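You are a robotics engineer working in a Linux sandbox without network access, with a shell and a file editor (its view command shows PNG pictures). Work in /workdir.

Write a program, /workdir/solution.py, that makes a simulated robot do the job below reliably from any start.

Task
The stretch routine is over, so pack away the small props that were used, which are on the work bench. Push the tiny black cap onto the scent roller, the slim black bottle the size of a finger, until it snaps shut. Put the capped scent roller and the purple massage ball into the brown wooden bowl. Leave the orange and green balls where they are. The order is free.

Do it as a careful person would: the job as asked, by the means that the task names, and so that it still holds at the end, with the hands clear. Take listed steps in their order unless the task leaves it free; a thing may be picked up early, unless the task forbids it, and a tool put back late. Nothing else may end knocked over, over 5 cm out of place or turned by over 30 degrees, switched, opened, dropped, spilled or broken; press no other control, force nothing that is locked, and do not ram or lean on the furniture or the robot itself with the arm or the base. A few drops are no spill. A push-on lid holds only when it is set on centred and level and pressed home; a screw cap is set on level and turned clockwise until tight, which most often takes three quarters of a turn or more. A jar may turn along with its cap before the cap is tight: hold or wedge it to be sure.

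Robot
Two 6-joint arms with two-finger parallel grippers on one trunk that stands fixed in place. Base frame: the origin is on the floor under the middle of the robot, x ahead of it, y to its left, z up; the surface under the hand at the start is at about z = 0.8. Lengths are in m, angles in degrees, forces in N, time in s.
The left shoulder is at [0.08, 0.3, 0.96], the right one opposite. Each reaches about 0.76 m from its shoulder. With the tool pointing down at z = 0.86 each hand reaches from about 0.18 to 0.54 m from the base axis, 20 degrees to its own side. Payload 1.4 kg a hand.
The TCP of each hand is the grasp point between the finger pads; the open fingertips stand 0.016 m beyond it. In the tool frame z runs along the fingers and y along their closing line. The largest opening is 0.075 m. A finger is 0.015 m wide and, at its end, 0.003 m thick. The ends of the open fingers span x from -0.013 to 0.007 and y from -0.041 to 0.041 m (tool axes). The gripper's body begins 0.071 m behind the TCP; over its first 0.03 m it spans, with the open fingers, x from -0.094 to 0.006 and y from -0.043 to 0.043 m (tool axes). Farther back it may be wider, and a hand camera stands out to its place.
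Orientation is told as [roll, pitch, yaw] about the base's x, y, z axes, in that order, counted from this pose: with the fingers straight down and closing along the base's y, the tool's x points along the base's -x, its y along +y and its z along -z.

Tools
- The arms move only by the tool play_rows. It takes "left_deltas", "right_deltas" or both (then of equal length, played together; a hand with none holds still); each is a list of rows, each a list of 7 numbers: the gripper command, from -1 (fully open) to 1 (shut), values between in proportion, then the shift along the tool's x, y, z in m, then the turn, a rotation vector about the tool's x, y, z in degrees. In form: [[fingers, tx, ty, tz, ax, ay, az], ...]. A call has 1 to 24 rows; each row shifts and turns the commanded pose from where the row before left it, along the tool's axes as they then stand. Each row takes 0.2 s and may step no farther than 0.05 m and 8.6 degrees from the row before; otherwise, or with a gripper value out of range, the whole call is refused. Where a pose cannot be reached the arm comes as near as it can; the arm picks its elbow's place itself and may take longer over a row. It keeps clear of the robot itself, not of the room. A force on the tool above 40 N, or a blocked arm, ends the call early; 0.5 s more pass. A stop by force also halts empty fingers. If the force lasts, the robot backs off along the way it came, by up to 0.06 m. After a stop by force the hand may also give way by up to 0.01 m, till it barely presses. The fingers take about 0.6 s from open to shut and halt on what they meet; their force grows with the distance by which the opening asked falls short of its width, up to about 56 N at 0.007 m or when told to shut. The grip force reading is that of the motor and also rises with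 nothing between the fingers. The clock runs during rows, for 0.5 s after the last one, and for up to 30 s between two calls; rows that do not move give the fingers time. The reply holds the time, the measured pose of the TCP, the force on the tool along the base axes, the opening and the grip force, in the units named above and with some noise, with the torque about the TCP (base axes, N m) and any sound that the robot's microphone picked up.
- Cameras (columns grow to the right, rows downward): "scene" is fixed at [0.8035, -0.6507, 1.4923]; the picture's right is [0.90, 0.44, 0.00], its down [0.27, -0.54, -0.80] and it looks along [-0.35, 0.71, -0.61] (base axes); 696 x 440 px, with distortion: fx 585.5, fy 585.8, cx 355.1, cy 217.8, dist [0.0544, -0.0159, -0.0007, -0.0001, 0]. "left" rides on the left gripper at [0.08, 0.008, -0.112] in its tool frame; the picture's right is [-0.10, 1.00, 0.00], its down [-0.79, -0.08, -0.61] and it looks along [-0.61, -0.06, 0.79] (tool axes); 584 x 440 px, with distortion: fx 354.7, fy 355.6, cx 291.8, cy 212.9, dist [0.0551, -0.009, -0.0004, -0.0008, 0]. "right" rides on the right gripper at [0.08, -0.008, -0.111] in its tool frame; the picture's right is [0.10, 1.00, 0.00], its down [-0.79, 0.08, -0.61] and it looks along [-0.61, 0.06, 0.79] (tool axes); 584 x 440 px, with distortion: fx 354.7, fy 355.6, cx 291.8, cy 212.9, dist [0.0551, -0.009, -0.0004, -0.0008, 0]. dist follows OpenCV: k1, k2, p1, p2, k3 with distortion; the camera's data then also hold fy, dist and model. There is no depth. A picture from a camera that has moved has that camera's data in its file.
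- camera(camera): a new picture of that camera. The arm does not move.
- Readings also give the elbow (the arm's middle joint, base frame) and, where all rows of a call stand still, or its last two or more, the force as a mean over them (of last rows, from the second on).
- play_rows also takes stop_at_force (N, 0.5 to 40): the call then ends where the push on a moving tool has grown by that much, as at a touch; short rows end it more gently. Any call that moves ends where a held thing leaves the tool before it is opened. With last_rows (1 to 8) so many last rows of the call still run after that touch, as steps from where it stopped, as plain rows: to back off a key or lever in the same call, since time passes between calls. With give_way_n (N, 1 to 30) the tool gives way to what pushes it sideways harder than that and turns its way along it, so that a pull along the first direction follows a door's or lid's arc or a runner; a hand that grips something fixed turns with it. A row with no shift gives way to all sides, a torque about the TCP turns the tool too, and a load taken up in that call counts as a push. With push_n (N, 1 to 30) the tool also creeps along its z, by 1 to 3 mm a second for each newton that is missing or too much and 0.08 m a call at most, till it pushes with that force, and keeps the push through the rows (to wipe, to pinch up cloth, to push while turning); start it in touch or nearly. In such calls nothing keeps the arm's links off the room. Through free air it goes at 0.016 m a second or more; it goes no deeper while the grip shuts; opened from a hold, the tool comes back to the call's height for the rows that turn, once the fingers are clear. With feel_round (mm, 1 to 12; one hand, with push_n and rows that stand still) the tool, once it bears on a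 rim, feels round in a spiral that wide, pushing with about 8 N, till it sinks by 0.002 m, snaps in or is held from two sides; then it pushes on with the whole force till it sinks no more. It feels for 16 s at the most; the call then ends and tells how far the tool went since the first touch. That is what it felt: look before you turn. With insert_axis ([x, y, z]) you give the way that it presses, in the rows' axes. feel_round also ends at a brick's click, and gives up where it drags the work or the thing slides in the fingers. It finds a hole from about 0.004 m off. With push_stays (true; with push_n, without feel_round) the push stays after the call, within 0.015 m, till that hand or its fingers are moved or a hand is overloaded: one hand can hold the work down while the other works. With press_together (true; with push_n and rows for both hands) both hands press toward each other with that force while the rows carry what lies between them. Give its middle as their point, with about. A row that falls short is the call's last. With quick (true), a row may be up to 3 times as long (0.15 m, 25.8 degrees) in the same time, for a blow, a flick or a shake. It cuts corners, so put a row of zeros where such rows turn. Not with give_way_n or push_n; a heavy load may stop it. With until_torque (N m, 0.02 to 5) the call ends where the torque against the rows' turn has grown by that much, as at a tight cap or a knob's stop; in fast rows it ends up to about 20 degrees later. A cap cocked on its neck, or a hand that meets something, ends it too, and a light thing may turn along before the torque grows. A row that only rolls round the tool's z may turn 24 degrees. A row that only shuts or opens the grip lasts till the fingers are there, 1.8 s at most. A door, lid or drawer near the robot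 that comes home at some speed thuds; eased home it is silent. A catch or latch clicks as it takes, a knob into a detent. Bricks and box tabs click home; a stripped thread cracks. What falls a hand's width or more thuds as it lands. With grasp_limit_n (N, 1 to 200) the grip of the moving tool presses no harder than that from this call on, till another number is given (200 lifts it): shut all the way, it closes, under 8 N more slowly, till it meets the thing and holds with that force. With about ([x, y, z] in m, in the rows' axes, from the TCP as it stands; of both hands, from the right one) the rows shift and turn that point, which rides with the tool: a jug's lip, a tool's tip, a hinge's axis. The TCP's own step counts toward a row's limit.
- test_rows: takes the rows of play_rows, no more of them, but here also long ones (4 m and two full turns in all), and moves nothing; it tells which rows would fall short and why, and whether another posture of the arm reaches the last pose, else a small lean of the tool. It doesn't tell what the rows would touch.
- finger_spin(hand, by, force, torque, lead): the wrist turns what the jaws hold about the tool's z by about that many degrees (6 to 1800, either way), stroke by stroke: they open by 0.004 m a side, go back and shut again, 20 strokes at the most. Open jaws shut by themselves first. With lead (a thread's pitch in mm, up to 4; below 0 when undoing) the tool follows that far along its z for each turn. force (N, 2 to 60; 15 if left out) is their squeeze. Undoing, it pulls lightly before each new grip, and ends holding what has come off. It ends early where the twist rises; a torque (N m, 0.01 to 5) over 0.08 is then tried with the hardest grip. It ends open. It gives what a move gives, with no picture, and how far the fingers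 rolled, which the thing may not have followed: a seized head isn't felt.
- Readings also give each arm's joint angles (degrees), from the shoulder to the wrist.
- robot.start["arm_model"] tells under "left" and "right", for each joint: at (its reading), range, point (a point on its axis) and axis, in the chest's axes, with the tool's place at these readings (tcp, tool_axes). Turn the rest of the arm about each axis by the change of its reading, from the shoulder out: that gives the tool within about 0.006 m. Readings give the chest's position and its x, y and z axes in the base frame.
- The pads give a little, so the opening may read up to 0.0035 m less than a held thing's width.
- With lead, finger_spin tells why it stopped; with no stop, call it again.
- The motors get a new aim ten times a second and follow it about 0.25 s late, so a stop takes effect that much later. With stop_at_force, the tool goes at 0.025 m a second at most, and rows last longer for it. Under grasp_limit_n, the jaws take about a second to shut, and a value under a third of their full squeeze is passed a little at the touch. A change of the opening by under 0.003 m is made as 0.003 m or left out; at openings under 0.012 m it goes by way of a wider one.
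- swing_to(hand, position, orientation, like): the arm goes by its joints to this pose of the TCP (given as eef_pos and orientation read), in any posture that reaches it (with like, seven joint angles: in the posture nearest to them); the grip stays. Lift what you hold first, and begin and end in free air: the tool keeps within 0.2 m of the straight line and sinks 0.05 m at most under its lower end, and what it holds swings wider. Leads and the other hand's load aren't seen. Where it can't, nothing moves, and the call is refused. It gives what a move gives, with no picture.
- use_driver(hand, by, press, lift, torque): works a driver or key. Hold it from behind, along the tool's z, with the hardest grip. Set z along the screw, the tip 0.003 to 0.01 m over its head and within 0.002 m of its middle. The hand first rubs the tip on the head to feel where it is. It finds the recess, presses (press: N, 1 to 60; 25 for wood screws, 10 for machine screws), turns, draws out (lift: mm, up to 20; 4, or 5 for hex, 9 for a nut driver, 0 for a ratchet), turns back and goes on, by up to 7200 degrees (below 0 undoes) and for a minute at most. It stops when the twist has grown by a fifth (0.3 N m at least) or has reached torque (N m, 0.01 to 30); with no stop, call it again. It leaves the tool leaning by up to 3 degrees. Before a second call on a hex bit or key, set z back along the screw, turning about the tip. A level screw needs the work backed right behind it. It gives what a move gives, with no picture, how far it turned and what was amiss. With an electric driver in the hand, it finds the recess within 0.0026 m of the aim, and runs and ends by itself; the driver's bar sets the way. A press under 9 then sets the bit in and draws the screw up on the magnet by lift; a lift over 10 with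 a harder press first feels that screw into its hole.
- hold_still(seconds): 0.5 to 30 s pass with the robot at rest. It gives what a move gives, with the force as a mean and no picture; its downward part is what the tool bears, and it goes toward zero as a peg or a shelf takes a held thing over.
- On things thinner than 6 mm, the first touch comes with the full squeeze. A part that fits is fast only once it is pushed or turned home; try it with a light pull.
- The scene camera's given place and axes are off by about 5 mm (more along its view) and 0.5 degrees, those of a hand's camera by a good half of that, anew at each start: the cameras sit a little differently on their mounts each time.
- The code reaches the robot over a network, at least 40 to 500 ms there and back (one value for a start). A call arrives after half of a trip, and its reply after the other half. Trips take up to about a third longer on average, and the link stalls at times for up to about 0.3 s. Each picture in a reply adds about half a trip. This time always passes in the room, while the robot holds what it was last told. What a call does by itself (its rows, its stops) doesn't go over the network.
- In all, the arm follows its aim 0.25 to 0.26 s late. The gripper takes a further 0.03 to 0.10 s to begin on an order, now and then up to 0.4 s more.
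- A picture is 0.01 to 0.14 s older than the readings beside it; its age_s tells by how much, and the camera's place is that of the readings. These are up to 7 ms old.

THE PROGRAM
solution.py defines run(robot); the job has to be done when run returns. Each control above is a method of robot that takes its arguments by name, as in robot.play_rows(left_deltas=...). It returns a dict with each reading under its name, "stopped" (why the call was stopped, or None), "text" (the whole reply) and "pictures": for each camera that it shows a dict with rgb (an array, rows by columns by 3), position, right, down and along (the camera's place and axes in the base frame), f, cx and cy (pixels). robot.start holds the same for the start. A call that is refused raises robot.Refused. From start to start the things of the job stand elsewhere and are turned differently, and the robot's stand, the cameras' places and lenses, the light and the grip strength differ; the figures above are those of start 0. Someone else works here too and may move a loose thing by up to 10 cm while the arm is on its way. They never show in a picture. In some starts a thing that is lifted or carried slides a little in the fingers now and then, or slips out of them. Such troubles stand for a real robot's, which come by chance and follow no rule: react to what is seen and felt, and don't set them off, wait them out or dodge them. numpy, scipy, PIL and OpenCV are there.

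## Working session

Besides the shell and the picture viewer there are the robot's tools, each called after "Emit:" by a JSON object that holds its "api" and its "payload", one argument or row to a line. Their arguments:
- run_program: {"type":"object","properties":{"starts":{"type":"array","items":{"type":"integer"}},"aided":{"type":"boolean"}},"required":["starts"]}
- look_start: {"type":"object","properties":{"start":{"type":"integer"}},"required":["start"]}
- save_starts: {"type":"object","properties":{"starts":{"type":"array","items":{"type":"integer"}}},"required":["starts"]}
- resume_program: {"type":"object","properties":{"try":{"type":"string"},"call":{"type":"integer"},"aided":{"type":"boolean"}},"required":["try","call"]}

Start 0 reads:
clock: 0.0
left_eef_pos: [0.3966, 0.2986, 0.8848]
left_orientation: [0.1, 0.1, -0.6]
left_contact_force: [-0.4, -0.1, -0.6]
left_moment: [0.04, -0.03, -0.01]
left_finger_gap: 0.075
left_finger_force: 0.0
left_joint angles: [0.3, 26.8, 0.0, 93.3, 60.1, 90.1, -0.3]
left_elbow: [0.1991, 0.2991, 1.196]
right_eef_pos: [0.396, -0.2974, 0.8843]
right_orientation: [0.4, 0.2, 0.6]
right_contact_force: [-0.2, 0.7, 0.3]
right_moment: [-0.03, 0.0, 0.0]
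right_finger_gap: 0.075
right_finger_force: 0.0
right_joint angles: [0.3, 26.8, 0.0, 93.4, 60.0, 89.6, -0.3]
right_elbow: [0.199, -0.299, 1.1961]
chest position: [0.0, -0.0001, 0.9601]
chest axes: [[1.0, 0.0, 0.0], [0.0, 1.0, 0.0], [0.0, 0.0, 1.0]]
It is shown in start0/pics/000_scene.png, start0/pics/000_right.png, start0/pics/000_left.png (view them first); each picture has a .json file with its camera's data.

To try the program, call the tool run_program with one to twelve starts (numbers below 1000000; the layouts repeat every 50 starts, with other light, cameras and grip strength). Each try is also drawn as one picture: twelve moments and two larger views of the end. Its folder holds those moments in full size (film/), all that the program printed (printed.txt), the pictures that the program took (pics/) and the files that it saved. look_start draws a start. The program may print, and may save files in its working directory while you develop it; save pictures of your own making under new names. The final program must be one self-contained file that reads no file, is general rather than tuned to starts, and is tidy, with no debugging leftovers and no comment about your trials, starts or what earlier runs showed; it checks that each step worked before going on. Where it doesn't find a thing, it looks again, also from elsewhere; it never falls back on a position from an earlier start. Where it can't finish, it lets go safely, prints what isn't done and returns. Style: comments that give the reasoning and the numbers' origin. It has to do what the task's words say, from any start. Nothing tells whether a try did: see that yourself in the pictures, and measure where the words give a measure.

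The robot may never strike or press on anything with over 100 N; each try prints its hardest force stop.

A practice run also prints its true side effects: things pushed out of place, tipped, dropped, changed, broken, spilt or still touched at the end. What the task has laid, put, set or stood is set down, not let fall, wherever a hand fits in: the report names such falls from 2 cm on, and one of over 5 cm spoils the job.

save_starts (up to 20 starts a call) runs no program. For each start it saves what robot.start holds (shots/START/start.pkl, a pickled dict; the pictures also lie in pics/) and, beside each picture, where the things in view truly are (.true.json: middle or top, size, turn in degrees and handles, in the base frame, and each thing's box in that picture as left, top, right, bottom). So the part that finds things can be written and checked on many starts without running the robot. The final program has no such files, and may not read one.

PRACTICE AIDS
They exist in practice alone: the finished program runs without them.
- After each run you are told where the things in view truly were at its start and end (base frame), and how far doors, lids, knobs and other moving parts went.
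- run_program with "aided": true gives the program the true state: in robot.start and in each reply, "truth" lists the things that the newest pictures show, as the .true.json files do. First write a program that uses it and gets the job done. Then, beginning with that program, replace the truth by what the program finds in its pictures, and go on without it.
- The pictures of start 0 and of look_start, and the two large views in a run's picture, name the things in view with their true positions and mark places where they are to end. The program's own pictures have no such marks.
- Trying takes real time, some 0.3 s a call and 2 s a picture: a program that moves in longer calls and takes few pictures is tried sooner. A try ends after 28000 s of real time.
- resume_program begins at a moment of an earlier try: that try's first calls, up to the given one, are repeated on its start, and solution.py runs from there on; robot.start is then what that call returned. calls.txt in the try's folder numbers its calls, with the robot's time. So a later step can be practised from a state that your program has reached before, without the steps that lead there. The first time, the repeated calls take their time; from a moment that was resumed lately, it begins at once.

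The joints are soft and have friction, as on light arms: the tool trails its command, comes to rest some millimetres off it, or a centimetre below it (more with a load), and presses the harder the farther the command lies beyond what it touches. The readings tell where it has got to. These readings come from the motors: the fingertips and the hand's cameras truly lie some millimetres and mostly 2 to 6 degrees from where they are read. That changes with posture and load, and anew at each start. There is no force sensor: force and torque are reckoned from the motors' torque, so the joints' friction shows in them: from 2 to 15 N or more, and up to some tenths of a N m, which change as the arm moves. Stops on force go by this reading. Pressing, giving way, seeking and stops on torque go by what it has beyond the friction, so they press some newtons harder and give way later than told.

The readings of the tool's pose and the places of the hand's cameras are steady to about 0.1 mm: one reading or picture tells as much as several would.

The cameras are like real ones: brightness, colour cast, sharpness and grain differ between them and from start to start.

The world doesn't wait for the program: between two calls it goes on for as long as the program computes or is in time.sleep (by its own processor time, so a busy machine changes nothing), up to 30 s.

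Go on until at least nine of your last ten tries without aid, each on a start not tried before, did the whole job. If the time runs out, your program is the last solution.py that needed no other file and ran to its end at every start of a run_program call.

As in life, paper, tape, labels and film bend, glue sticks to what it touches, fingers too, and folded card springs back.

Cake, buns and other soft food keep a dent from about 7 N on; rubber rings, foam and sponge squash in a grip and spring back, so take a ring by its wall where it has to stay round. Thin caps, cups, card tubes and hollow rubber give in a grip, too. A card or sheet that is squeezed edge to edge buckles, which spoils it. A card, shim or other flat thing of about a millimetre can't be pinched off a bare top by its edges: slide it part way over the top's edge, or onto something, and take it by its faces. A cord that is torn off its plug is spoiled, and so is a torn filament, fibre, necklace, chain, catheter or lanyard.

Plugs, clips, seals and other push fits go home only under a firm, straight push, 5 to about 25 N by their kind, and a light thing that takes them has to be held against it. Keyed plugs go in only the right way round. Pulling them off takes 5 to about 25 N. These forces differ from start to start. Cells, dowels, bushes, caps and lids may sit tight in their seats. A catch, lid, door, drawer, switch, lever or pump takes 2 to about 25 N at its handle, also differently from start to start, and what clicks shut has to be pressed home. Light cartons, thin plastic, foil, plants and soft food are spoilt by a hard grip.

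```bash
cd /workdir; ls -laR . | head -50; cat start0/pics/*.json; nproc; free -g; python3 -V; pip list 2>/dev/null
```

```text
.:
total 16
drwxr-xr-x  4 agent agent 4096 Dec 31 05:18 .
drwxr-xr-x 22 root  root  4096 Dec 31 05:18 ..
drwxr-xr-x  2 agent agent 4096 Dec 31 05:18 pics
drwxr-xr-x  3 agent agent 4096 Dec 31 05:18 start0

./pics:
total 8
drwxr-xr-x 2 agent agent 4096 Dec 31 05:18 .
drwxr-xr-x 4 agent agent 4096 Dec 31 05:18 ..

./start0:
total 12
drwxr-xr-x 3 agent agent 4096 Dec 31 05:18 .
drwxr-xr-x 4 agent agent 4096 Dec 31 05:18 ..
drwxr-xr-x 2 agent agent 4096 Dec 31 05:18 pics

./start0/pics:
total 1104
drwxr-xr-x 2 agent agent   4096 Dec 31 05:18 .
drwxr-xr-x 3 agent agent   4096 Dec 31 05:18 ..
-rw-r--r-- 1 agent agent    276 Jan  1  1970 000_left.json
-rw-r--r-- 1 agent agent 271956 Jan  1  1970 000_left.png
-rw-r--r-- 1 agent agent    273 Jan  1  1970 000_right.json
-rw-r--r-- 1 agent agent 274679 Jan  1  1970 000_right.png
-rw-r--r-- 1 agent agent    277 Jan  1  1970 000_scene.json
-rw-r--r-- 1 agent agent 556193 Jan  1  1970 000_scene.png
{"position": [0.3165, 0.3067, 0.9965], "right": [0.1089, 0.994, 0.0011], "down": [0.7878, -0.087, 0.6098], "along": [0.6063, -0.0655, -0.7926], "f": 354.7, "cx": 291.8, "cy": 212.9, "fy": 355.6, "dist": [0.0551, -0.009, -0.0004, -0.0008, 0], "model": "radial", "age_s": 0.109}{"position": [0.3169, -0.3062, 0.9949], "right": [-0.1076, 0.9942, 0.0087], "down": [0.789, 0.08, 0.6092], "along": [0.6049, 0.0723, -0.793], "f": 354.7, "cx": 291.8, "cy": 212.9, "fy": 355.6, "dist": [0.0551, -0.009, -0.0004, -0.0008, 0], "model": "radial", "age_s": 0.09}{"position": [0.8035, -0.6507, 1.4923], "right": [0.8968, 0.4425, 0.0], "down": [0.2682, -0.5436, -0.7953], "along": [-0.352, 0.7132, -0.6062], "f": 585.5, "cx": 355.1, "cy":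 217.8, "fy": 585.8, "dist": [0.0544, -0.0159, -0.0007, -0.0001, 0], "model": "radial", "age_s": 0.092}2
               total        used        free      shared  buff/cache   available
Mem:               3           0           3           0           0           3
Swap:              0           0           0
Python 3.13.15
```

View /workdir/start0/pics/000_scene.png

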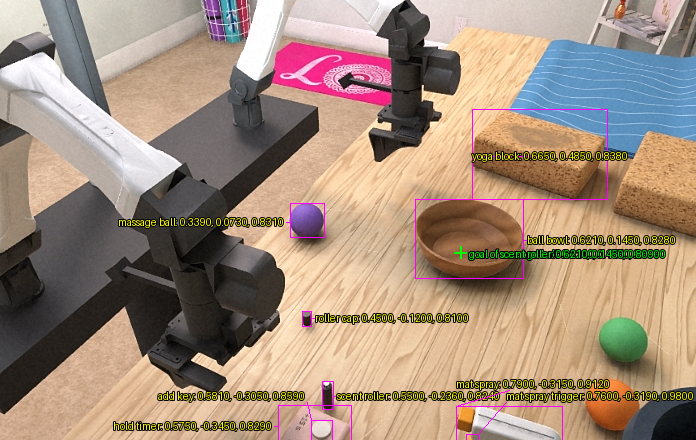

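View /workdir/start0/pics/000_right.png

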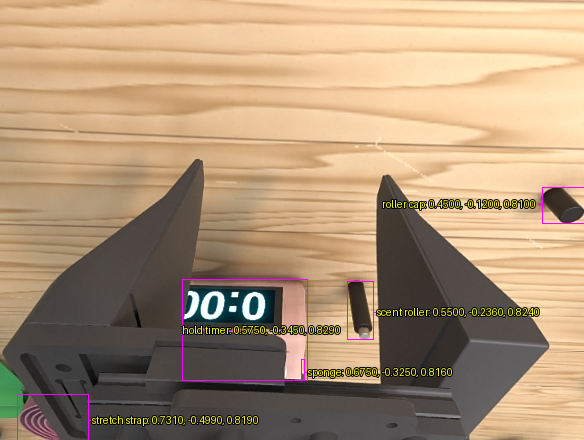

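View /workdir/start0/pics/000_left.png

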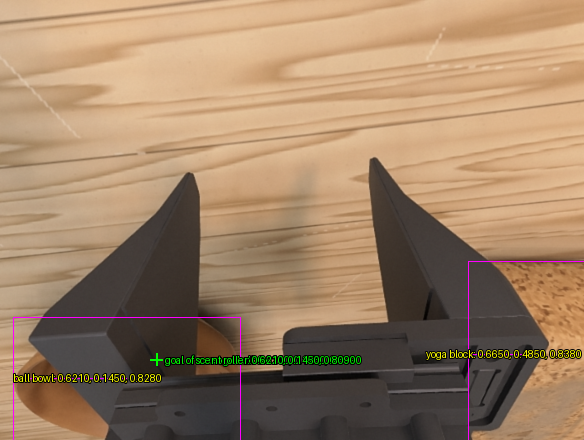

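Emit:
{"api": "save_starts", "payload": {
  "starts": [0,1,2,3,4,5,6,7,8,9,10,11,12,13,14,15,16,17,18,19]
}}

```text
shots/0: start.pkl, pics/000_scene.true.json, pics/000_right.true.json, pics/000_left.true.json
shots/1: start.pkl, pics/000_scene.true.json, pics/000_right.true.json, pics/000_left.true.json
shots/2: start.pkl, pics/000_scene.true.json, pics/000_right.true.json, pics/000_left.true.json
shots/3: start.pkl, pics/000_scene.true.json, pics/000_right.true.json, pics/000_left.true.json
shots/4: start.pkl, pics/000_scene.true.json, pics/000_right.true.json, pics/000_left.true.json
shots/5: start.pkl, pics/000_scene.true.json, pics/000_right.true.json, pics/000_left.true.json
shots/6: start.pkl, pics/000_scene.true.json, pics/000_right.true.json, pics/000_left.true.json
shots/7: start.pkl, pics/000_scene.true.json, pics/000_right.true.json, pics/000_left.true.json
shots/8: start.pkl, pics/000_scene.true.json, pics/000_right.true.json, pics/000_left.true.json
shots/9: start.pkl, pics/000_scene.true.json, pics/000_right.true.json, pics/000_left.true.json
shots/10: start.pkl, pics/000_scene.true.json, pics/000_right.true.json, pics/000_left.true.json
shots/11: start.pkl, pics/000_scene.true.json, pics/000_right.true.json, pics/000_left.true.json
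shots/12: start.pkl, pics/000_scene.true.json, pics/000_right.true.json, pics/000_left.true.json
shots/13: start.pkl, pics/000_scene.true.json, pics/000_right.true.json, pics/000_left.true.json
shots/14: start.pkl, pics/000_scene.true.json, pics/000_right.true.json, pics/000_left.true.json
shots/15: start.pkl, pics/000_scene.true.json, pics/000_right.true.json, pics/000_left.true.json
shots/16: start.pkl, pics/000_scene.true.json, pics/000_right.true.json, pics/000_left.true.json
shots/17: start.pkl, pics/000_scene.true.json, pics/000_right.true.json, pics/000_left.true.json
shots/18: start.pkl, pics/000_scene.true.json, pics/000_right.true.json, pics/000_left.true.json
shots/19: start.pkl, pics/000_scene.true.json, pics/000_right.true.json, pics/000_left.true.json
```

```bash
cd /workdir; ls -R shots | head -40; cat shots/0/pics/*scene*.true.json
```

```text
shots:
0
1
10
11
12
13
14
15
16
17
18
19
2
3
4
5
6
7
8
9

shots/0:
pics
start.pkl

shots/0/pics:
000_left.json
000_left.png
000_left.true.json
000_right.json
000_right.png
000_right.true.json
000_scene.json
000_scene.png
000_scene.true.json

shots/1:
pics
start.pkl
{"time_s": 0.0, "things": [{"name": "scent roller", "centre": [0.55, -0.236, 0.824], "size": [0.014, 0.014, 0.048], "yaw": 177.0, "tilt": 0, "foot_top_z": [0.8, 0.848], "box": [322, 381, 333, 409]}, {"name": "massage ball", "centre": [0.339, 0.073, 0.831], "size": [0.063, 0.063, 0.063], "yaw": -151.0, "tilt": 0, "foot_top_z": [0.8, 0.863], "box": [290, 203, 324, 237]}, {"name": "ball bowl", "centre": [0.621, 0.145, 0.828], "size": [0.184, 0.179, 0.057], "yaw": 44.0, "tilt": 0, "foot_top_z": [0.8, 0.857], "box": [415, 199, 523, 278]}, {"name": "add key", "centre": [0.581, -0.305, 0.859], "moves": "slides", "axis": [0.0, 0.0, -1.0], "now": -0.0, "shut_open":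 [0.0, 0.002], "box": [311, 420, 332, 440]}, {"name": "hold timer", "centre": [0.575, -0.345, 0.829], "size": [0.13, 0.07, 0.058], "yaw": -90.0, "tilt": 0, "foot_top_z": [0.8, 0.858], "box": [278, 405, 351, 442]}, {"name": "roller cap", "centre": [0.45, -0.12, 0.81], "size": [0.014, 0.014, 0.021], "yaw": 0.0, "tilt": 0, "foot_top_z": [0.8, 0.821], "box": [302, 311, 311, 326]}, {"name": "sponge", "centre": [0.675, -0.325, 0.816], "corners": [[0.653, -0.276, 0.803], [0.638, -0.364, 0.803], [0.697, -0.374, 0.817], [0.712, -0.286, 0.829]], "top_z": 0.832}, {"name": "yoga block", "centre": [0.665, 0.485, 0.838], "size": [0.228, 0.152, 0.076], "yaw": -9.0, "tilt": 0, "foot_top_z": [0.8, 0.876], "box": [472, 109, 607, 199]}, {"name": "mat spray trigger", "centre": [0.76, -0.319, 0.98], "handles": [[0.753, -0.32, 0.975]], "moves": "turns", "axis": [0.14, -0.99, 0.0], "pivot": [0.764, -0.319, 1.003], "now": -0.0, "shut_open": [0.0, 20.0], "box": [466, 434, 478, 443]}, {"name": "stretch strap", "centre": [0.731, -0.499, 0.819], "corners": [[0.568, -0.425, 0.802], [0.568, -0.465, 0.802], [0.773, -0.55, 0.801], [0.781, -0.471, 0.801]], "top_z": 0.841, "own_corners": [[0.568, -0.465, 0.802], [0.761, -0.52, 0.801], [0.761, -0.52, 0.841], [0.568, -0.425, 0.802]], "lies_open": 0.21}, {"name": "mat spray", "centre": [0.79, -0.315, 0.912], "size": [0.099, 0.052, 0.225], "yaw": 8.0, "tilt": 0, "foot_top_z": [0.8, 1.025], "box": [456, 406, 562, 443]}]}
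```

Emit:
{"api": "save_starts", "payload": {
  "starts": [20,21,22,23,24,25,26,27,28,29,30,31,32,33,34,35,36,37,38,39]
}}

```text
shots/20: start.pkl, pics/000_scene.true.json, pics/000_right.true.json, pics/000_left.true.json
shots/21: start.pkl, pics/000_scene.true.json, pics/000_right.true.json, pics/000_left.true.json
shots/22: start.pkl, pics/000_scene.true.json, pics/000_right.true.json, pics/000_left.true.json
shots/23: start.pkl, pics/000_scene.true.json, pics/000_right.true.json, pics/000_left.true.json
shots/24: start.pkl, pics/000_scene.true.json, pics/000_right.true.json, pics/000_left.true.json
shots/25: start.pkl, pics/000_scene.true.json, pics/000_right.true.json, pics/000_left.true.json
shots/26: start.pkl, pics/000_scene.true.json, pics/000_right.true.json, pics/000_left.true.json
shots/27: start.pkl, pics/000_scene.true.json, pics/000_right.true.json, pics/000_left.true.json
shots/28: start.pkl, pics/000_scene.true.json, pics/000_right.true.json, pics/000_left.true.json
shots/29: start.pkl, pics/000_scene.true.json, pics/000_right.true.json, pics/000_left.true.json
shots/30: start.pkl, pics/000_scene.true.json, pics/000_right.true.json, pics/000_left.true.json
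shots/31: start.pkl, pics/000_scene.true.json, pics/000_right.true.json, pics/000_left.true.json
shots/32: start.pkl, pics/000_scene.true.json, pics/000_right.true.json, pics/000_left.true.json
shots/33: start.pkl, pics/000_scene.true.json, pics/000_right.true.json, pics/000_left.true.json
shots/34: start.pkl, pics/000_scene.true.json, pics/000_right.true.json, pics/000_left.true.json
shots/35: start.pkl, pics/000_scene.true.json, pics/000_right.true.json, pics/000_left.true.json
shots/36: start.pkl, pics/000_scene.true.json, pics/000_right.true.json, pics/000_left.true.json
shots/37: start.pkl, pics/000_scene.true.json, pics/000_right.true.json, pics/000_left.true.json
shots/38: start.pkl, pics/000_scene.true.json, pics/000_right.true.json, pics/000_left.true.json
shots/39: start.pkl, pics/000_scene.true.json, pics/000_right.true.json, pics/000_left.true.json
```

```bash
cd /workdir; cat > /tmp/a.py <<'E'
import pickle, json, numpy as np
s=pickle.load(open('shots/0/start.pkl','rb'))
for k,v in s.items():
    if k=='pictures':
        for c,p in v.items(): print(c,{a:(b if a!='rgb' else (b.shape,b.dtype)) for a,b in p.items()})
    else: print(k,repr(v))
for i in range(20):
    d={}
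    for c in ['scene','left','right']:
        for t in json.load(open(f'shots/{i}/pics/000_{c}.true.json'))['things']:
            d.setdefault(t['name'],[t,''])[1]+=c[0]
    print(i)
    for n,(t,c) in d.items():
        print('   ',n,c,t['centre'],t.get('size'),t.get('tilt'),t.get('foot_top_z'))
E
python3 /tmp/a.py
```

```text
stopped None
text 'clock: 0.0\nleft_eef_pos: [0.3966, 0.2986, 0.8848]\nleft_orientation: [0.1, 0.1, -0.6]\nleft_contact_force: [-0.4, -0.1, -0.6]\nleft_moment: [0.04, -0.03, -0.01]\nleft_finger_gap: 0.075\nleft_finger_force: 0.0\nleft_joint angles: [0.3, 26.8, 0.0, 93.3, 60.1, 90.1, -0.3]\nleft_elbow: [0.1991, 0.2991, 1.196]\nright_eef_pos: [0.396, -0.2974, 0.8843]\nright_orientation: [0.4, 0.2, 0.6]\nright_contact_force: [-0.2, 0.7, 0.3]\nright_moment: [-0.03, 0.0, 0.0]\nright_finger_gap: 0.075\nright_finger_force: 0.0\nright_joint angles: [0.3, 26.8, 0.0, 93.4, 60.0, 89.6, -0.3]\nright_elbow: [0.199, -0.299, 1.1961]\nchest position: [0.0, -0.0001, 0.9601]\nchest axes: [[1.0, 0.0, 0.0], [0.0, 1.0, 0.0], [0.0, 0.0, 1.0]]'
clock 0.0
left_eef_pos [0.3966, 0.2986, 0.8848]
left_orientation [0.1, 0.1, -0.6]
left_contact_force [-0.4, -0.1, -0.6]
left_moment [0.04, -0.03, -0.01]
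left_finger_gap 0.075
left_finger_force 0.0
left_joint angles [0.3, 26.8, 0.0, 93.3, 60.1, 90.1, -0.3]
left_elbow [0.1991, 0.2991, 1.196]
right_eef_pos [0.396, -0.2974, 0.8843]
right_orientation [0.4, 0.2, 0.6]
right_contact_force [-0.2, 0.7, 0.3]
right_moment [-0.03, 0.0, 0.0]
right_finger_gap 0.075
right_finger_force 0.0
right_joint angles [0.3, 26.8, 0.0, 93.4, 60.0, 89.6, -0.3]
right_elbow [0.199, -0.299, 1.1961]
chest position [0.0, -0.0001, 0.9601]
chest axes [[1.0, 0.0, 0.0], [0.0, 1.0, 0.0], [0.0, 0.0, 1.0]]
scene {'position': array([ 0.8035, -0.6507,  1.4923]), 'right': array([0.8968, 0.4425, 0.    ]), 'down': array([ 0.2682, -0.5436, -0.7953]), 'along': array([-0.352 ,  0.7132, -0.6062]), 'f': 585.5, 'cx': 355.1, 'cy': 217.8, 'fy': 585.8, 'dist': array([ 0.0544, -0.0159, -0.0007, -0.0001,  0.    ]), 'model': 'radial', 'age_s': 0.092, 'rgb': ((440, 696, 3), dtype('uint8'))}
right {'position': array([ 0.3169, -0.3062,  0.9949]), 'right': array([-0.1076,  0.9942,  0.0087]), 'down': array([0.789 , 0.08  , 0.6092]), 'along': array([ 0.6049,  0.0723, -0.793 ]), 'f': 354.7, 'cx': 291.8, 'cy': 212.9, 'fy': 355.6, 'dist': array([ 0.0551, -0.009 , -0.0004, -0.0008,  0.    ]), 'model': 'radial', 'age_s': 0.09, 'rgb': ((440, 584, 3), dtype('uint8'))}
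left {'position': array([0.3165, 0.3067, 0.9965]), 'right': array([0.1089, 0.994 , 0.0011]), 'down': array([ 0.7878, -0.087 ,  0.6098]), 'along': array([ 0.6063, -0.0655, -0.7926]), 'f': 354.7, 'cx': 291.8, 'cy': 212.9, 'fy': 355.6, 'dist': array([ 0.0551, -0.009 , -0.0004, -0.0008,  0.    ]), 'model': 'radial', 'age_s': 0.109, 'rgb': ((440, 584, 3), dtype('uint8'))}
arm_model {'left': {'at': [0.31, 26.77, 0.0, 93.26, 60.09, 90.05, -0.3], 'range': [[-148.0, 173.0], [-88.0, 118.0], [0.0, 0.0], [2.0, 175.0], [-88.0, 88.0], [2.0, 178.0], [-118.0, 118.0]], 'point': [[0.06, 0.3, -0.0409], [0.08, 0.2999, 0.0], [0.08, 0.2999, 0.0], [0.1989, 0.2992, 0.2357], [0.4411, 0.2979, 0.165], [0.4804, 0.2977, 0.0909], [0.4408, 0.298, 0.0557]], 'axis': [[0.0, 0.0, -1.0], [0.0054, 1.0, 0.0], [0.0, 0.0, 0.0], [0.0054, 1.0, 0.0], [0.0054, 1.0, 0.0], [1.0, -0.0054, -0.0021], [0.0021, -0.001, 1.0]], 'slides': [False, False, False, False, False, False, False], 'tcp': [0.3965, 0.2986, -0.0752], 'tool_axes': [[-0.9999, 0.0107, 0.0021], [0.0107, 0.9999, 0.0009], [-0.0021, 0.001, -1.0]]}, 'right': {'at': [0.29, 26.79, 0.0, 93.37, 60.03, 89.57, -0.34], 'range': [[-148.0, 173.0], [-88.0, 118.0], [0.0, 0.0], [2.0, 175.0], [-88.0, 88.0], [2.0, 178.0], [-118.0, 118.0]], 'point': [[0.06, -0.3, -0.0409], [0.08, -0.2999, 0.0], [0.08, -0.2999, 0.0], [0.199, -0.2993, 0.2357], [0.441, -0.2981, 0.1644], [0.4802, -0.2979, 0.0903], [0.4406, -0.2978, 0.0551]], 'axis': [[0.0, 0.0, 1.0], [-0.005, 1.0, 0.0], [0.0, 0.0, 0.0], [-0.005, 1.0, 0.0], [-0.005, 1.0, 0.0], [-1.0, -0.005, 0.0035], [-0.0035, 0.0076, -1.0]], 'slides': [False, False, False, False, False, False, False], 'tcp': [0.3961, -0.2973, -0.0757], 'tool_axes': [[-0.9999, -0.011, 0.0034], [-0.011, 0.9999, 0.0076], [-0.0035, 0.0076, -1.0]]}}
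0
    scent roller slr [0.55, -0.236, 0.824] [0.014, 0.014, 0.048] 0 [0.8, 0.848]
    massage ball slr [0.339, 0.073, 0.831] [0.063, 0.063, 0.063] 0 [0.8, 0.863]
    ball bowl slr [0.621, 0.145, 0.828] [0.184, 0.179, 0.057] 0 [0.8, 0.857]
    add key slr [0.581, -0.305, 0.859] None None None
    hold timer slr [0.575, -0.345, 0.829] [0.13, 0.07, 0.058] 0 [0.8, 0.858]
    roller cap slr [0.45, -0.12, 0.81] [0.014, 0.014, 0.021] 0 [0.8, 0.821]
    sponge slr [0.675, -0.325, 0.816] None None None
    yoga block slr [0.665, 0.485, 0.838] [0.228, 0.152, 0.076] 0 [0.8, 0.876]
    mat spray trigger slr [0.76, -0.319, 0.98] None None None
    stretch strap slr [0.731, -0.499, 0.819] None None None
    mat spray slr [0.79, -0.315, 0.912] [0.099, 0.052, 0.225] 0 [0.8, 1.025]
1
    scent roller slr [0.64, -0.18, 0.824] [0.014, 0.014, 0.048] 0 [0.8, 0.848]
    massage ball slr [0.53, 0.038, 0.831] [0.063, 0.063, 0.063] 0 [0.8, 0.863]
    ball bowl slr [0.5, 0.186, 0.828] [0.184, 0.179, 0.057] 0 [0.8, 0.857]
    roller cap slr [0.4, -0.22, 0.81] [0.014, 0.014, 0.021] 0 [0.8, 0.821]
    add key slr [0.531, -0.405, 0.859] None None None
    start key slr [0.531, -0.445, 0.859] None None None
    hold timer slr [0.525, -0.445, 0.829] [0.13, 0.07, 0.058] 0 [0.8, 0.858]
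    yoga block slr [0.615, 0.385, 0.838] [0.228, 0.152, 0.076] 0 [0.8, 0.876]
    stretch strap slr [0.681, -0.599, 0.819] None None None
2
    scent roller slr [0.569, -0.041, 0.824] [0.014, 0.014, 0.048] 0 [0.8, 0.848]
    massage ball slr [0.531, 0.078, 0.831] [0.063, 0.063, 0.063] 0 [0.8, 0.863]
    ball bowl slr [0.692, 0.273, 0.828] [0.184, 0.179, 0.057] 0 [0.8, 0.857]
    add key slr [0.581, -0.305, 0.859] None None None
    start key slr [0.581, -0.345, 0.859] None None None
    hold timer slr [0.575, -0.345, 0.829] [0.13, 0.07, 0.058] 0 [0.8, 0.858]
    roller cap slr [0.45, -0.12, 0.81] [0.014, 0.014, 0.021] 0 [0.8, 0.821]
    clear key slr [0.581, -0.385, 0.859] None None None
    strap ring slr [0.547, -0.445, 0.802] [0.037, 0.053, 0.006] 0 [0.799, 0.805]
    sponge slr [0.675, -0.325, 0.816] None None None
    yoga block slr [0.665, 0.485, 0.838] [0.228, 0.152, 0.076] 0 [0.8, 0.876]
    middle bench drawer slr [0.5, 0.05, 0.668] None None None
    mat spray trigger slr [0.76, -0.319, 0.98] None None None
    stretch strap slr [0.731, -0.499, 0.819] None None None
    mat spray slr [0.79, -0.315, 0.912] [0.099, 0.052, 0.225] 0 [0.8, 1.025]
3
    scent roller slr [0.582, -0.269, 0.824] [0.014, 0.014, 0.048] 0 [0.8, 0.848]
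    massage ball slr [0.493, -0.122, 0.831] [0.063, 0.063, 0.063] 0 [0.8, 0.863]
    ball bowl slr [0.576, 0.136, 0.828] [0.184, 0.179, 0.057] 0 [0.8, 0.857]
    roller cap slr [0.45, -0.22, 0.81] [0.014, 0.014, 0.021] 0 [0.8, 0.821]
    add key slr [0.581, -0.405, 0.859] None None None
    start key slr [0.581, -0.445, 0.859] None None None
    hold timer slr [0.575, -0.445, 0.829] [0.13, 0.07, 0.058] 0 [0.8, 0.858]
    yoga block slr [0.665, 0.385, 0.838] [0.228, 0.152, 0.076] 0 [0.8, 0.876]
    strap ring slr [0.547, -0.545, 0.802] [0.037, 0.053, 0.006] 0 [0.799, 0.805]
    sponge slr [0.675, -0.425, 0.816] None None None
    middle bench drawer slr [0.5, -0.05, 0.668] None None None
    mat spray trigger slr [0.76, -0.419, 0.98] None None None
    mat spray slr [0.79, -0.415, 0.912] [0.099, 0.052, 0.225] 0 [0.8, 1.025]
4
    scent roller slr [0.584, -0.17, 0.824] [0.014, 0.014, 0.048] 0 [0.8, 0.848]
    massage ball slr [0.496, -0.034, 0.831] [0.063, 0.063, 0.063] 0 [0.8, 0.863]
    ball bowl slr [0.584, 0.18, 0.828] [0.184, 0.179, 0.057] 0 [0.8, 0.857]
    roller cap slr [0.65, -0.17, 0.81] [0.014, 0.014, 0.021] 0 [0.8, 0.821]
    add key slr [0.781, -0.355, 0.859] None None None
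    hold timer slr [0.775, -0.395, 0.829] [0.13, 0.07, 0.058] 0 [0.8, 0.858]
    start key slr [0.781, -0.395, 0.859] None None None
    clear key slr [0.781, -0.435, 0.859] None None None
5
    scent roller slr [0.743, -0.074, 0.824] [0.014, 0.014, 0.048] 0 [0.8, 0.848]
    massage ball slr [0.489, -0.067, 0.831] [0.063, 0.063, 0.063] 0 [0.8, 0.863]
    ball bowl slr [0.754, 0.123, 0.828] [0.184, 0.179, 0.057] 0 [0.8, 0.857]
    roller cap slr [0.5, -0.17, 0.81] [0.014, 0.014, 0.021] 0 [0.8, 0.821]
    add key slr [0.631, -0.355, 0.859] None None None
    hold timer slr [0.625, -0.395, 0.829] [0.13, 0.07, 0.058] 0 [0.8, 0.858]
    start key slr [0.631, -0.395, 0.859] None None None
    clear key slr [0.631, -0.435, 0.859] None None None
    strap ring slr [0.597, -0.495, 0.802] [0.037, 0.053, 0.006] 0 [0.799, 0.805]
    sponge slr [0.725, -0.375, 0.816] None None None
    yoga block slr [0.715, 0.435, 0.838] [0.228, 0.152, 0.076] 0 [0.8, 0.876]
    mat spray trigger slr [0.81, -0.369, 0.98] None None None
6
    scent roller slr [0.503, -0.238, 0.824] [0.014, 0.014, 0.048] 0 [0.8, 0.848]
    massage ball slr [0.382, -0.058, 0.831] [0.063, 0.063, 0.063] 0 [0.8, 0.863]
    ball bowl slr [0.616, 0.183, 0.828] [0.184, 0.179, 0.057] 0 [0.8, 0.857]
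    add key slr [0.531, -0.355, 0.859] None None None
    roller cap slr [0.4, -0.17, 0.81] [0.014, 0.014, 0.021] 0 [0.8, 0.821]
    start key slr [0.531, -0.395, 0.859] None None None
    hold timer slr [0.525, -0.395, 0.829] [0.13, 0.07, 0.058] 0 [0.8, 0.858]
    clear key slr [0.531, -0.435, 0.859] None None None
    strap ring slr [0.497, -0.495, 0.802] [0.037, 0.053, 0.006] 0 [0.799, 0.805]
    sponge slr [0.625, -0.375, 0.816] None None None
    yoga block slr [0.615, 0.435, 0.838] [0.228, 0.152, 0.076] 0 [0.8, 0.876]
    mat spray trigger slr [0.71, -0.369, 0.98] None None None
    mat spray slr [0.74, -0.365, 0.912] [0.099, 0.052, 0.225] 0 [0.8, 1.025]
    stretch strap slr [0.681, -0.549, 0.819] None None None
7
    scent roller slr [0.529, -0.092, 0.824] [0.014, 0.014, 0.048] 0 [0.8, 0.848]
    massage ball slr [0.519, -0.023, 0.831] [0.063, 0.063, 0.063] 0 [0.8, 0.863]
    ball bowl slr [0.552, 0.164, 0.828] [0.184, 0.179, 0.057] 0 [0.8, 0.857]
    roller cap slr [0.45, -0.22, 0.81] [0.014, 0.014, 0.021] 0 [0.8, 0.821]
    add key slr [0.581, -0.405, 0.859] None None None
    start key slr [0.581, -0.445, 0.859] None None None
    hold timer slr [0.575, -0.445, 0.829] [0.13, 0.07, 0.058] 0 [0.8, 0.858]
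    clear key slr [0.581, -0.485, 0.859] None None None
    yoga block slr [0.665, 0.385, 0.838] [0.228, 0.152, 0.076] 0 [0.8, 0.876]
    strap ring slr [0.547, -0.545, 0.802] [0.037, 0.053, 0.006] 0 [0.799, 0.805]
    sponge slr [0.675, -0.425, 0.816] None None None
    mat spray trigger slr [0.76, -0.419, 0.98] None None None
    mat spray slr [0.79, -0.415, 0.912] [0.099, 0.052, 0.225] 0 [0.8, 1.025]
8
    scent roller slr [0.642, -0.093, 0.824] [0.014, 0.014, 0.048] 0 [0.8, 0.848]
    massage ball slr [0.422, 0.04, 0.831] [0.063, 0.063, 0.063] 0 [0.8, 0.863]
    ball bowl slr [0.659, 0.183, 0.828] [0.184, 0.179, 0.057] 0 [0.8, 0.857]
    roller cap slr [0.45, -0.17, 0.81] [0.014, 0.014, 0.021] 0 [0.8, 0.821]
    add key slr [0.581, -0.355, 0.859] None None None
    start key slr [0.581, -0.395, 0.859] None None None
    hold timer slr [0.575, -0.395, 0.829] [0.13, 0.07, 0.058] 0 [0.8, 0.858]
    clear key slr [0.581, -0.435, 0.859] None None None
    strap ring slr [0.547, -0.495, 0.802] [0.037, 0.053, 0.006] 0 [0.799, 0.805]
    sponge slr [0.675, -0.375, 0.816] None None None
    yoga block slr [0.665, 0.435, 0.838] [0.228, 0.152, 0.076] 0 [0.8, 0.876]
    mat spray trigger slr [0.76, -0.369, 0.98] None None None
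    mat spray slr [0.79, -0.365, 0.912] [0.099, 0.052, 0.225] 0 [0.8, 1.025]
    stretch strap slr [0.731, -0.549, 0.819] None None None
9
    scent roller slr [0.677, -0.167, 0.824] [0.014, 0.014, 0.048] 0 [0.8, 0.848]
    massage ball slr [0.419, 0.014, 0.831] [0.063, 0.063, 0.063] 0 [0.8, 0.863]
    ball bowl slr [0.731, 0.143, 0.828] [0.184, 0.179, 0.057] 0 [0.8, 0.857]
    roller cap slr [0.5, -0.17, 0.81] [0.014, 0.014, 0.021] 0 [0.8, 0.821]
    add key slr [0.631, -0.355, 0.859] None None None
    hold timer slr [0.625, -0.395, 0.829] [0.13, 0.07, 0.058] 0 [0.8, 0.858]
    start key slr [0.631, -0.395, 0.859] None None None
    clear key slr [0.631, -0.435, 0.859] None None None
    strap ring slr [0.597, -0.495, 0.802] [0.037, 0.053, 0.006] 0 [0.799, 0.805]
    sponge slr [0.725, -0.375, 0.816] None None None
    yoga block slr [0.715, 0.435, 0.838] [0.228, 0.152, 0.076] 0 [0.8, 0.876]
    mat spray trigger slr [0.81, -0.369, 0.98] None None None
10
    scent roller slr [0.662, -0.208, 0.824] [0.014, 0.014, 0.048] 0 [0.8, 0.848]
    massage ball slr [0.441, 0.014, 0.831] [0.063, 0.063, 0.063] 0 [0.8, 0.863]
    ball bowl slr [0.68, 0.233, 0.828] [0.184, 0.179, 0.057] 0 [0.8, 0.857]
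    add key slr [0.581, -0.305, 0.859] None None None
    start key slr [0.581, -0.345, 0.859] None None None
    hold timer slr [0.575, -0.345, 0.829] [0.13, 0.07, 0.058] 0 [0.8, 0.858]
    roller cap slr [0.45, -0.12, 0.81] [0.014, 0.014, 0.021] 0 [0.8, 0.821]
    clear key slr [0.581, -0.385, 0.859] None None None
    sponge slr [0.675, -0.325, 0.816] None None None
    yoga block slr [0.665, 0.485, 0.838] [0.228, 0.152, 0.076] 0 [0.8, 0.876]
    mat spray trigger slr [0.76, -0.319, 0.98] None None None
    stretch strap slr [0.731, -0.499, 0.819] None None None
    mat spray slr [0.79, -0.315, 0.912] [0.099, 0.052, 0.225] 0 [0.8, 1.025]
11
    scent roller slr [0.422, -0.17, 0.824] [0.014, 0.014, 0.048] 0 [0.8, 0.848]
    massage ball ssllrr [0.475, -0.031, 0.831] [0.063, 0.063, 0.063] 0 [0.8, 0.863]
    ball bowl slr [0.422, 0.18, 0.828] [0.184, 0.179, 0.057] 0 [0.8, 0.857]
    roller cap slr [0.45, -0.17, 0.81] [0.014, 0.014, 0.021] 0 [0.8, 0.821]
    add key slr [0.581, -0.355, 0.859] None None None
    start key slr [0.581, -0.395, 0.859] None None None
    hold timer slr [0.575, -0.395, 0.829] [0.13, 0.07, 0.058] 0 [0.8, 0.858]
    strap ring slr [0.547, -0.495, 0.802] [0.037, 0.053, 0.006] 0 [0.799, 0.805]
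    sponge slr [0.675, -0.375, 0.816] None None None
    yoga block slr [0.665, 0.435, 0.838] [0.228, 0.152, 0.076] 0 [0.8, 0.876]
    stretch strap slr [0.731, -0.549, 0.819] None None None
12
    scent roller slr [0.374, -0.12, 0.824] [0.014, 0.014, 0.048] 0 [0.8, 0.848]
    massage ball ssslllrrr [0.424, 0.064, 0.831] [0.063, 0.063, 0.063] 0 [0.8, 0.863]
    ball bowl slr [0.374, 0.23, 0.828] [0.184, 0.179, 0.057] 0 [0.8, 0.857]
    add key slr [0.581, -0.305, 0.859] None None None
    start key slr [0.581, -0.345, 0.859] None None None
    hold timer slr [0.575, -0.345, 0.829] [0.13, 0.07, 0.058] 0 [0.8, 0.858]
    roller cap slr [0.45, -0.12, 0.81] [0.014, 0.014, 0.021] 0 [0.8, 0.821]
    clear key slr [0.581, -0.385, 0.859] None None None
    strap ring slr [0.547, -0.445, 0.802] [0.037, 0.053, 0.006] 0 [0.799, 0.805]
    sponge slr [0.675, -0.325, 0.816] None None None
    yoga block slr [0.665, 0.485, 0.838] [0.228, 0.152, 0.076] 0 [0.8, 0.876]
    stretch strap slr [0.731, -0.499, 0.819] None None None
13
    scent roller slr [0.607, -0.088, 0.824] [0.014, 0.014, 0.048] 0 [0.8, 0.848]
    massage ball slr [0.402, 0.078, 0.831] [0.063, 0.063, 0.063] 0 [0.8, 0.863]
    ball bowl slr [0.679, 0.184, 0.828] [0.184, 0.179, 0.057] 0 [0.8, 0.857]
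    hold timer slr [0.575, -0.345, 0.829] [0.13, 0.07, 0.058] 0 [0.8, 0.858]
    roller cap slr [0.45, -0.12, 0.81] [0.014, 0.014, 0.021] 0 [0.8, 0.821]
    yoga block slr [0.665, 0.485, 0.838] [0.228, 0.152, 0.076] 0 [0.8, 0.876]
    stretch strap slr [0.731, -0.499, 0.819] None None None
14
    scent roller slr [0.579, -0.116, 0.824] [0.014, 0.014, 0.048] 0 [0.8, 0.848]
    massage ball slr [0.573, 0.018, 0.831] [0.063, 0.063, 0.063] 0 [0.8, 0.863]
    ball bowl slr [0.614, 0.225, 0.828] [0.184, 0.179, 0.057] 0 [0.8, 0.857]
    roller cap slr [0.45, -0.17, 0.81] [0.014, 0.014, 0.021] 0 [0.8, 0.821]
    add key slr [0.581, -0.355, 0.859] None None None
    start key slr [0.581, -0.395, 0.859] None None None
    hold timer slr [0.575, -0.395, 0.829] [0.13, 0.07, 0.058] 0 [0.8, 0.858]
    clear key slr [0.581, -0.435, 0.859] None None None
    strap ring slr [0.547, -0.495, 0.802] [0.037, 0.053, 0.006] 0 [0.799, 0.805]
    sponge slr [0.675, -0.375, 0.816] None None None
    yoga block slr [0.665, 0.435, 0.838] [0.228, 0.152, 0.076] 0 [0.8, 0.876]
    mat spray trigger slr [0.76, -0.369, 0.98] None None None
    mat spray slr [0.79, -0.365, 0.912] [0.099, 0.052, 0.225] 0 [0.8, 1.025]
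    stretch strap slr [0.731, -0.549, 0.819] None None None
15
    scent roller slr [0.603, -0.257, 0.824] [0.014, 0.014, 0.048] 0 [0.8, 0.848]
    massage ball slr [0.526, -0.083, 0.831] [0.063, 0.063, 0.063] 0 [0.8, 0.863]
    ball bowl slr [0.544, 0.216, 0.828] [0.184, 0.179, 0.057] 0 [0.8, 0.857]
    roller cap slr [0.45, -0.17, 0.81] [0.014, 0.014, 0.021] 0 [0.8, 0.821]
    add key slr [0.581, -0.355, 0.859] None None None
    hold timer slr [0.575, -0.395, 0.829] [0.13, 0.07, 0.058] 0 [0.8, 0.858]
    strap ring slr [0.547, -0.495, 0.802] [0.037, 0.053, 0.006] 0 [0.799, 0.805]
    yoga block slr [0.665, 0.435, 0.838] [0.228, 0.152, 0.076] 0 [0.8, 0.876]
    stretch strap slr [0.731, -0.549, 0.819] None None None
16
    scent roller slr [0.576, -0.157, 0.824] [0.014, 0.014, 0.048] 0 [0.8, 0.848]
    massage ball slr [0.56, 0.026, 0.831] [0.063, 0.063, 0.063] 0 [0.8, 0.863]
    ball bowl slr [0.624, 0.226, 0.828] [0.184, 0.179, 0.057] 0 [0.8, 0.857]
    roller cap slr [0.5, -0.12, 0.81] [0.014, 0.014, 0.021] 0 [0.8, 0.821]
    hold timer slr [0.625, -0.345, 0.829] [0.13, 0.07, 0.058] 0 [0.8, 0.858]
    yoga block slr [0.715, 0.485, 0.838] [0.228, 0.152, 0.076] 0 [0.8, 0.876]
    stretch strap slr [0.781, -0.499, 0.819] None None None
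17
    scent roller slr [0.585, -0.198, 0.824] [0.014, 0.014, 0.048] 0 [0.8, 0.848]
    massage ball slr [0.486, -0.058, 0.831] [0.063, 0.063, 0.063] 0 [0.8, 0.863]
    ball bowl slr [0.626, 0.151, 0.828] [0.184, 0.179, 0.057] 0 [0.8, 0.857]
    roller cap slr [0.45, -0.17, 0.81] [0.014, 0.014, 0.021] 0 [0.8, 0.821]
    hold timer slr [0.575, -0.395, 0.829] [0.13, 0.07, 0.058] 0 [0.8, 0.858]
    clear key slr [0.581, -0.435, 0.859] None None None
    strap ring slr [0.547, -0.495, 0.802] [0.037, 0.053, 0.006] 0 [0.799, 0.805]
    yoga block slr [0.665, 0.435, 0.838] [0.228, 0.152, 0.076] 0 [0.8, 0.876]
    stretch strap slr [0.731, -0.549, 0.819] None None None
18
    scent roller slr [0.669, -0.009, 0.824] [0.014, 0.014, 0.048] 0 [0.8, 0.848]
    massage ball slr [0.44, 0.103, 0.831] [0.063, 0.063, 0.063] 0 [0.8, 0.863]
    ball bowl slr [0.746, 0.225, 0.828] [0.184, 0.179, 0.057] 0 [0.8, 0.857]
    strap ring slr [0.647, -0.395, 0.802] [0.037, 0.053, 0.006] 0 [0.799, 0.805]
    hold timer slr [0.675, -0.295, 0.829] [0.13, 0.07, 0.058] 0 [0.8, 0.858]
    roller cap slr [0.55, -0.07, 0.81] [0.014, 0.014, 0.021] 0 [0.8, 0.821]
    middle bench drawer slr [0.6, 0.1, 0.668] None None None
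    yoga block slr [0.765, 0.535, 0.838] [0.228, 0.152, 0.076] 0 [0.8, 0.876]
19
    scent roller slr [0.651, -0.233, 0.824] [0.014, 0.014, 0.048] 0 [0.8, 0.848]
    massage ball slr [0.418, 0.045, 0.831] [0.063, 0.063, 0.063] 0 [0.8, 0.863]
    ball bowl slr [0.715, 0.211, 0.828] [0.184, 0.179, 0.057] 0 [0.8, 0.857]
    add key slr [0.581, -0.305, 0.859] None None None
    start key slr [0.581, -0.345, 0.859] None None None
    hold timer slr [0.575, -0.345, 0.829] [0.13, 0.07, 0.058] 0 [0.8, 0.858]
    roller cap slr [0.45, -0.12, 0.81] [0.014, 0.014, 0.021] 0 [0.8, 0.821]
    strap ring slr [0.547, -0.445, 0.802] [0.037, 0.053, 0.006] 0 [0.799, 0.805]
    sponge slr [0.675, -0.325, 0.816] None None None
    yoga block slr [0.665, 0.485, 0.838] [0.228, 0.152, 0.076] 0 [0.8, 0.876]
    mat spray trigger slr [0.76, -0.319, 0.98] None None None
    stretch strap slr [0.731, -0.499, 0.819] None None None
    mat spray slr [0.79, -0.315, 0.912] [0.099, 0.052, 0.225] 0 [0.8, 1.025]
```

```bash
cd /workdir; mkdir -p dev; cat > dev/mont.py <<'E'
import cv2, numpy as np, sys
def mont(files,out,cols=3,scale=1.0,labels=None):
    ims=[]
    for k,f in enumerate(files):
        im=cv2.imread(f) if isinstance(f,str) else f.copy()
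        if scale!=1: im=cv2.resize(im,None,fx=scale,fy=scale,interpolation=cv2.INTER_AREA if scale<1 else cv2.INTER_CUBIC)
        lab=labels[k] if labels else (f if isinstance(f,str) else '')
        cv2.putText(im,str(lab),(3,14),0,0.45,(0,0,0),3);cv2.putText(im,str(lab),(3,14),0,0.45,(0,255,255),1)
        ims.append(im)
    h=max(i.shape[0] for i in ims);w=max(i.shape[1] for i in ims)
    rows=(len(ims)+cols-1)//cols
    M=np.zeros((rows*h,cols*w,3),np.uint8)
    for k,im in enumerate(ims):
        M[k//cols*h:k//cols*h+im.shape[0],k%cols*w:k%cols*w+im.shape[1]]=im
    cv2.imwrite(out,M)
if __name__=='__main__':
    mont(sys.argv[4:],sys.argv[1],int(sys.argv[2]),float(sys.argv[3]))
E
python3 dev/mont.py /tmp/m1.png 3 0.9 shots/{1,2,3,4,5,6,7,8,9}/pics/000_scene.png
python3 dev/mont.py /tmp/m2.png 3 0.9 shots/{10,11,12,13,14,15,16,17,18}/pics/000_scene.png
cat > /tmp/a.py <<'E'
import pickle, json, numpy as np
for i in range(40):
    s=pickle.load(open(f'shots/{i}/start.pkl','rb'))
    T=json.load(open(f'shots/{i}/pics/000_scene.true.json'))['things']
    o=f'{i:2d} '
    for n in ['scent roller','roller cap','massage ball','ball bowl']:
        o+=n[-6:]+str([t['centre'][:2] for t in T if t['name']==n])+' '
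    print(o, s['scene']['position'], s['scene']['f'], s['right']['f'], s['right_eef_pos'], s['scene']['rgb'].shape[:2], s['right']['rgb'].shape[:2])
E
python3 /tmp/a.py
```

```text
Traceback (most recent call last):
  File "/tmp/a.py", line 8, in <module>
    print(o, s['scene']['position'], s['scene']['f'], s['right']['f'], s['right_eef_pos'], s['scene']['rgb'].shape[:2], s['right']['rgb'].shape[:2])
             ~^^^^^^^^^
KeyError: 'scene'
```

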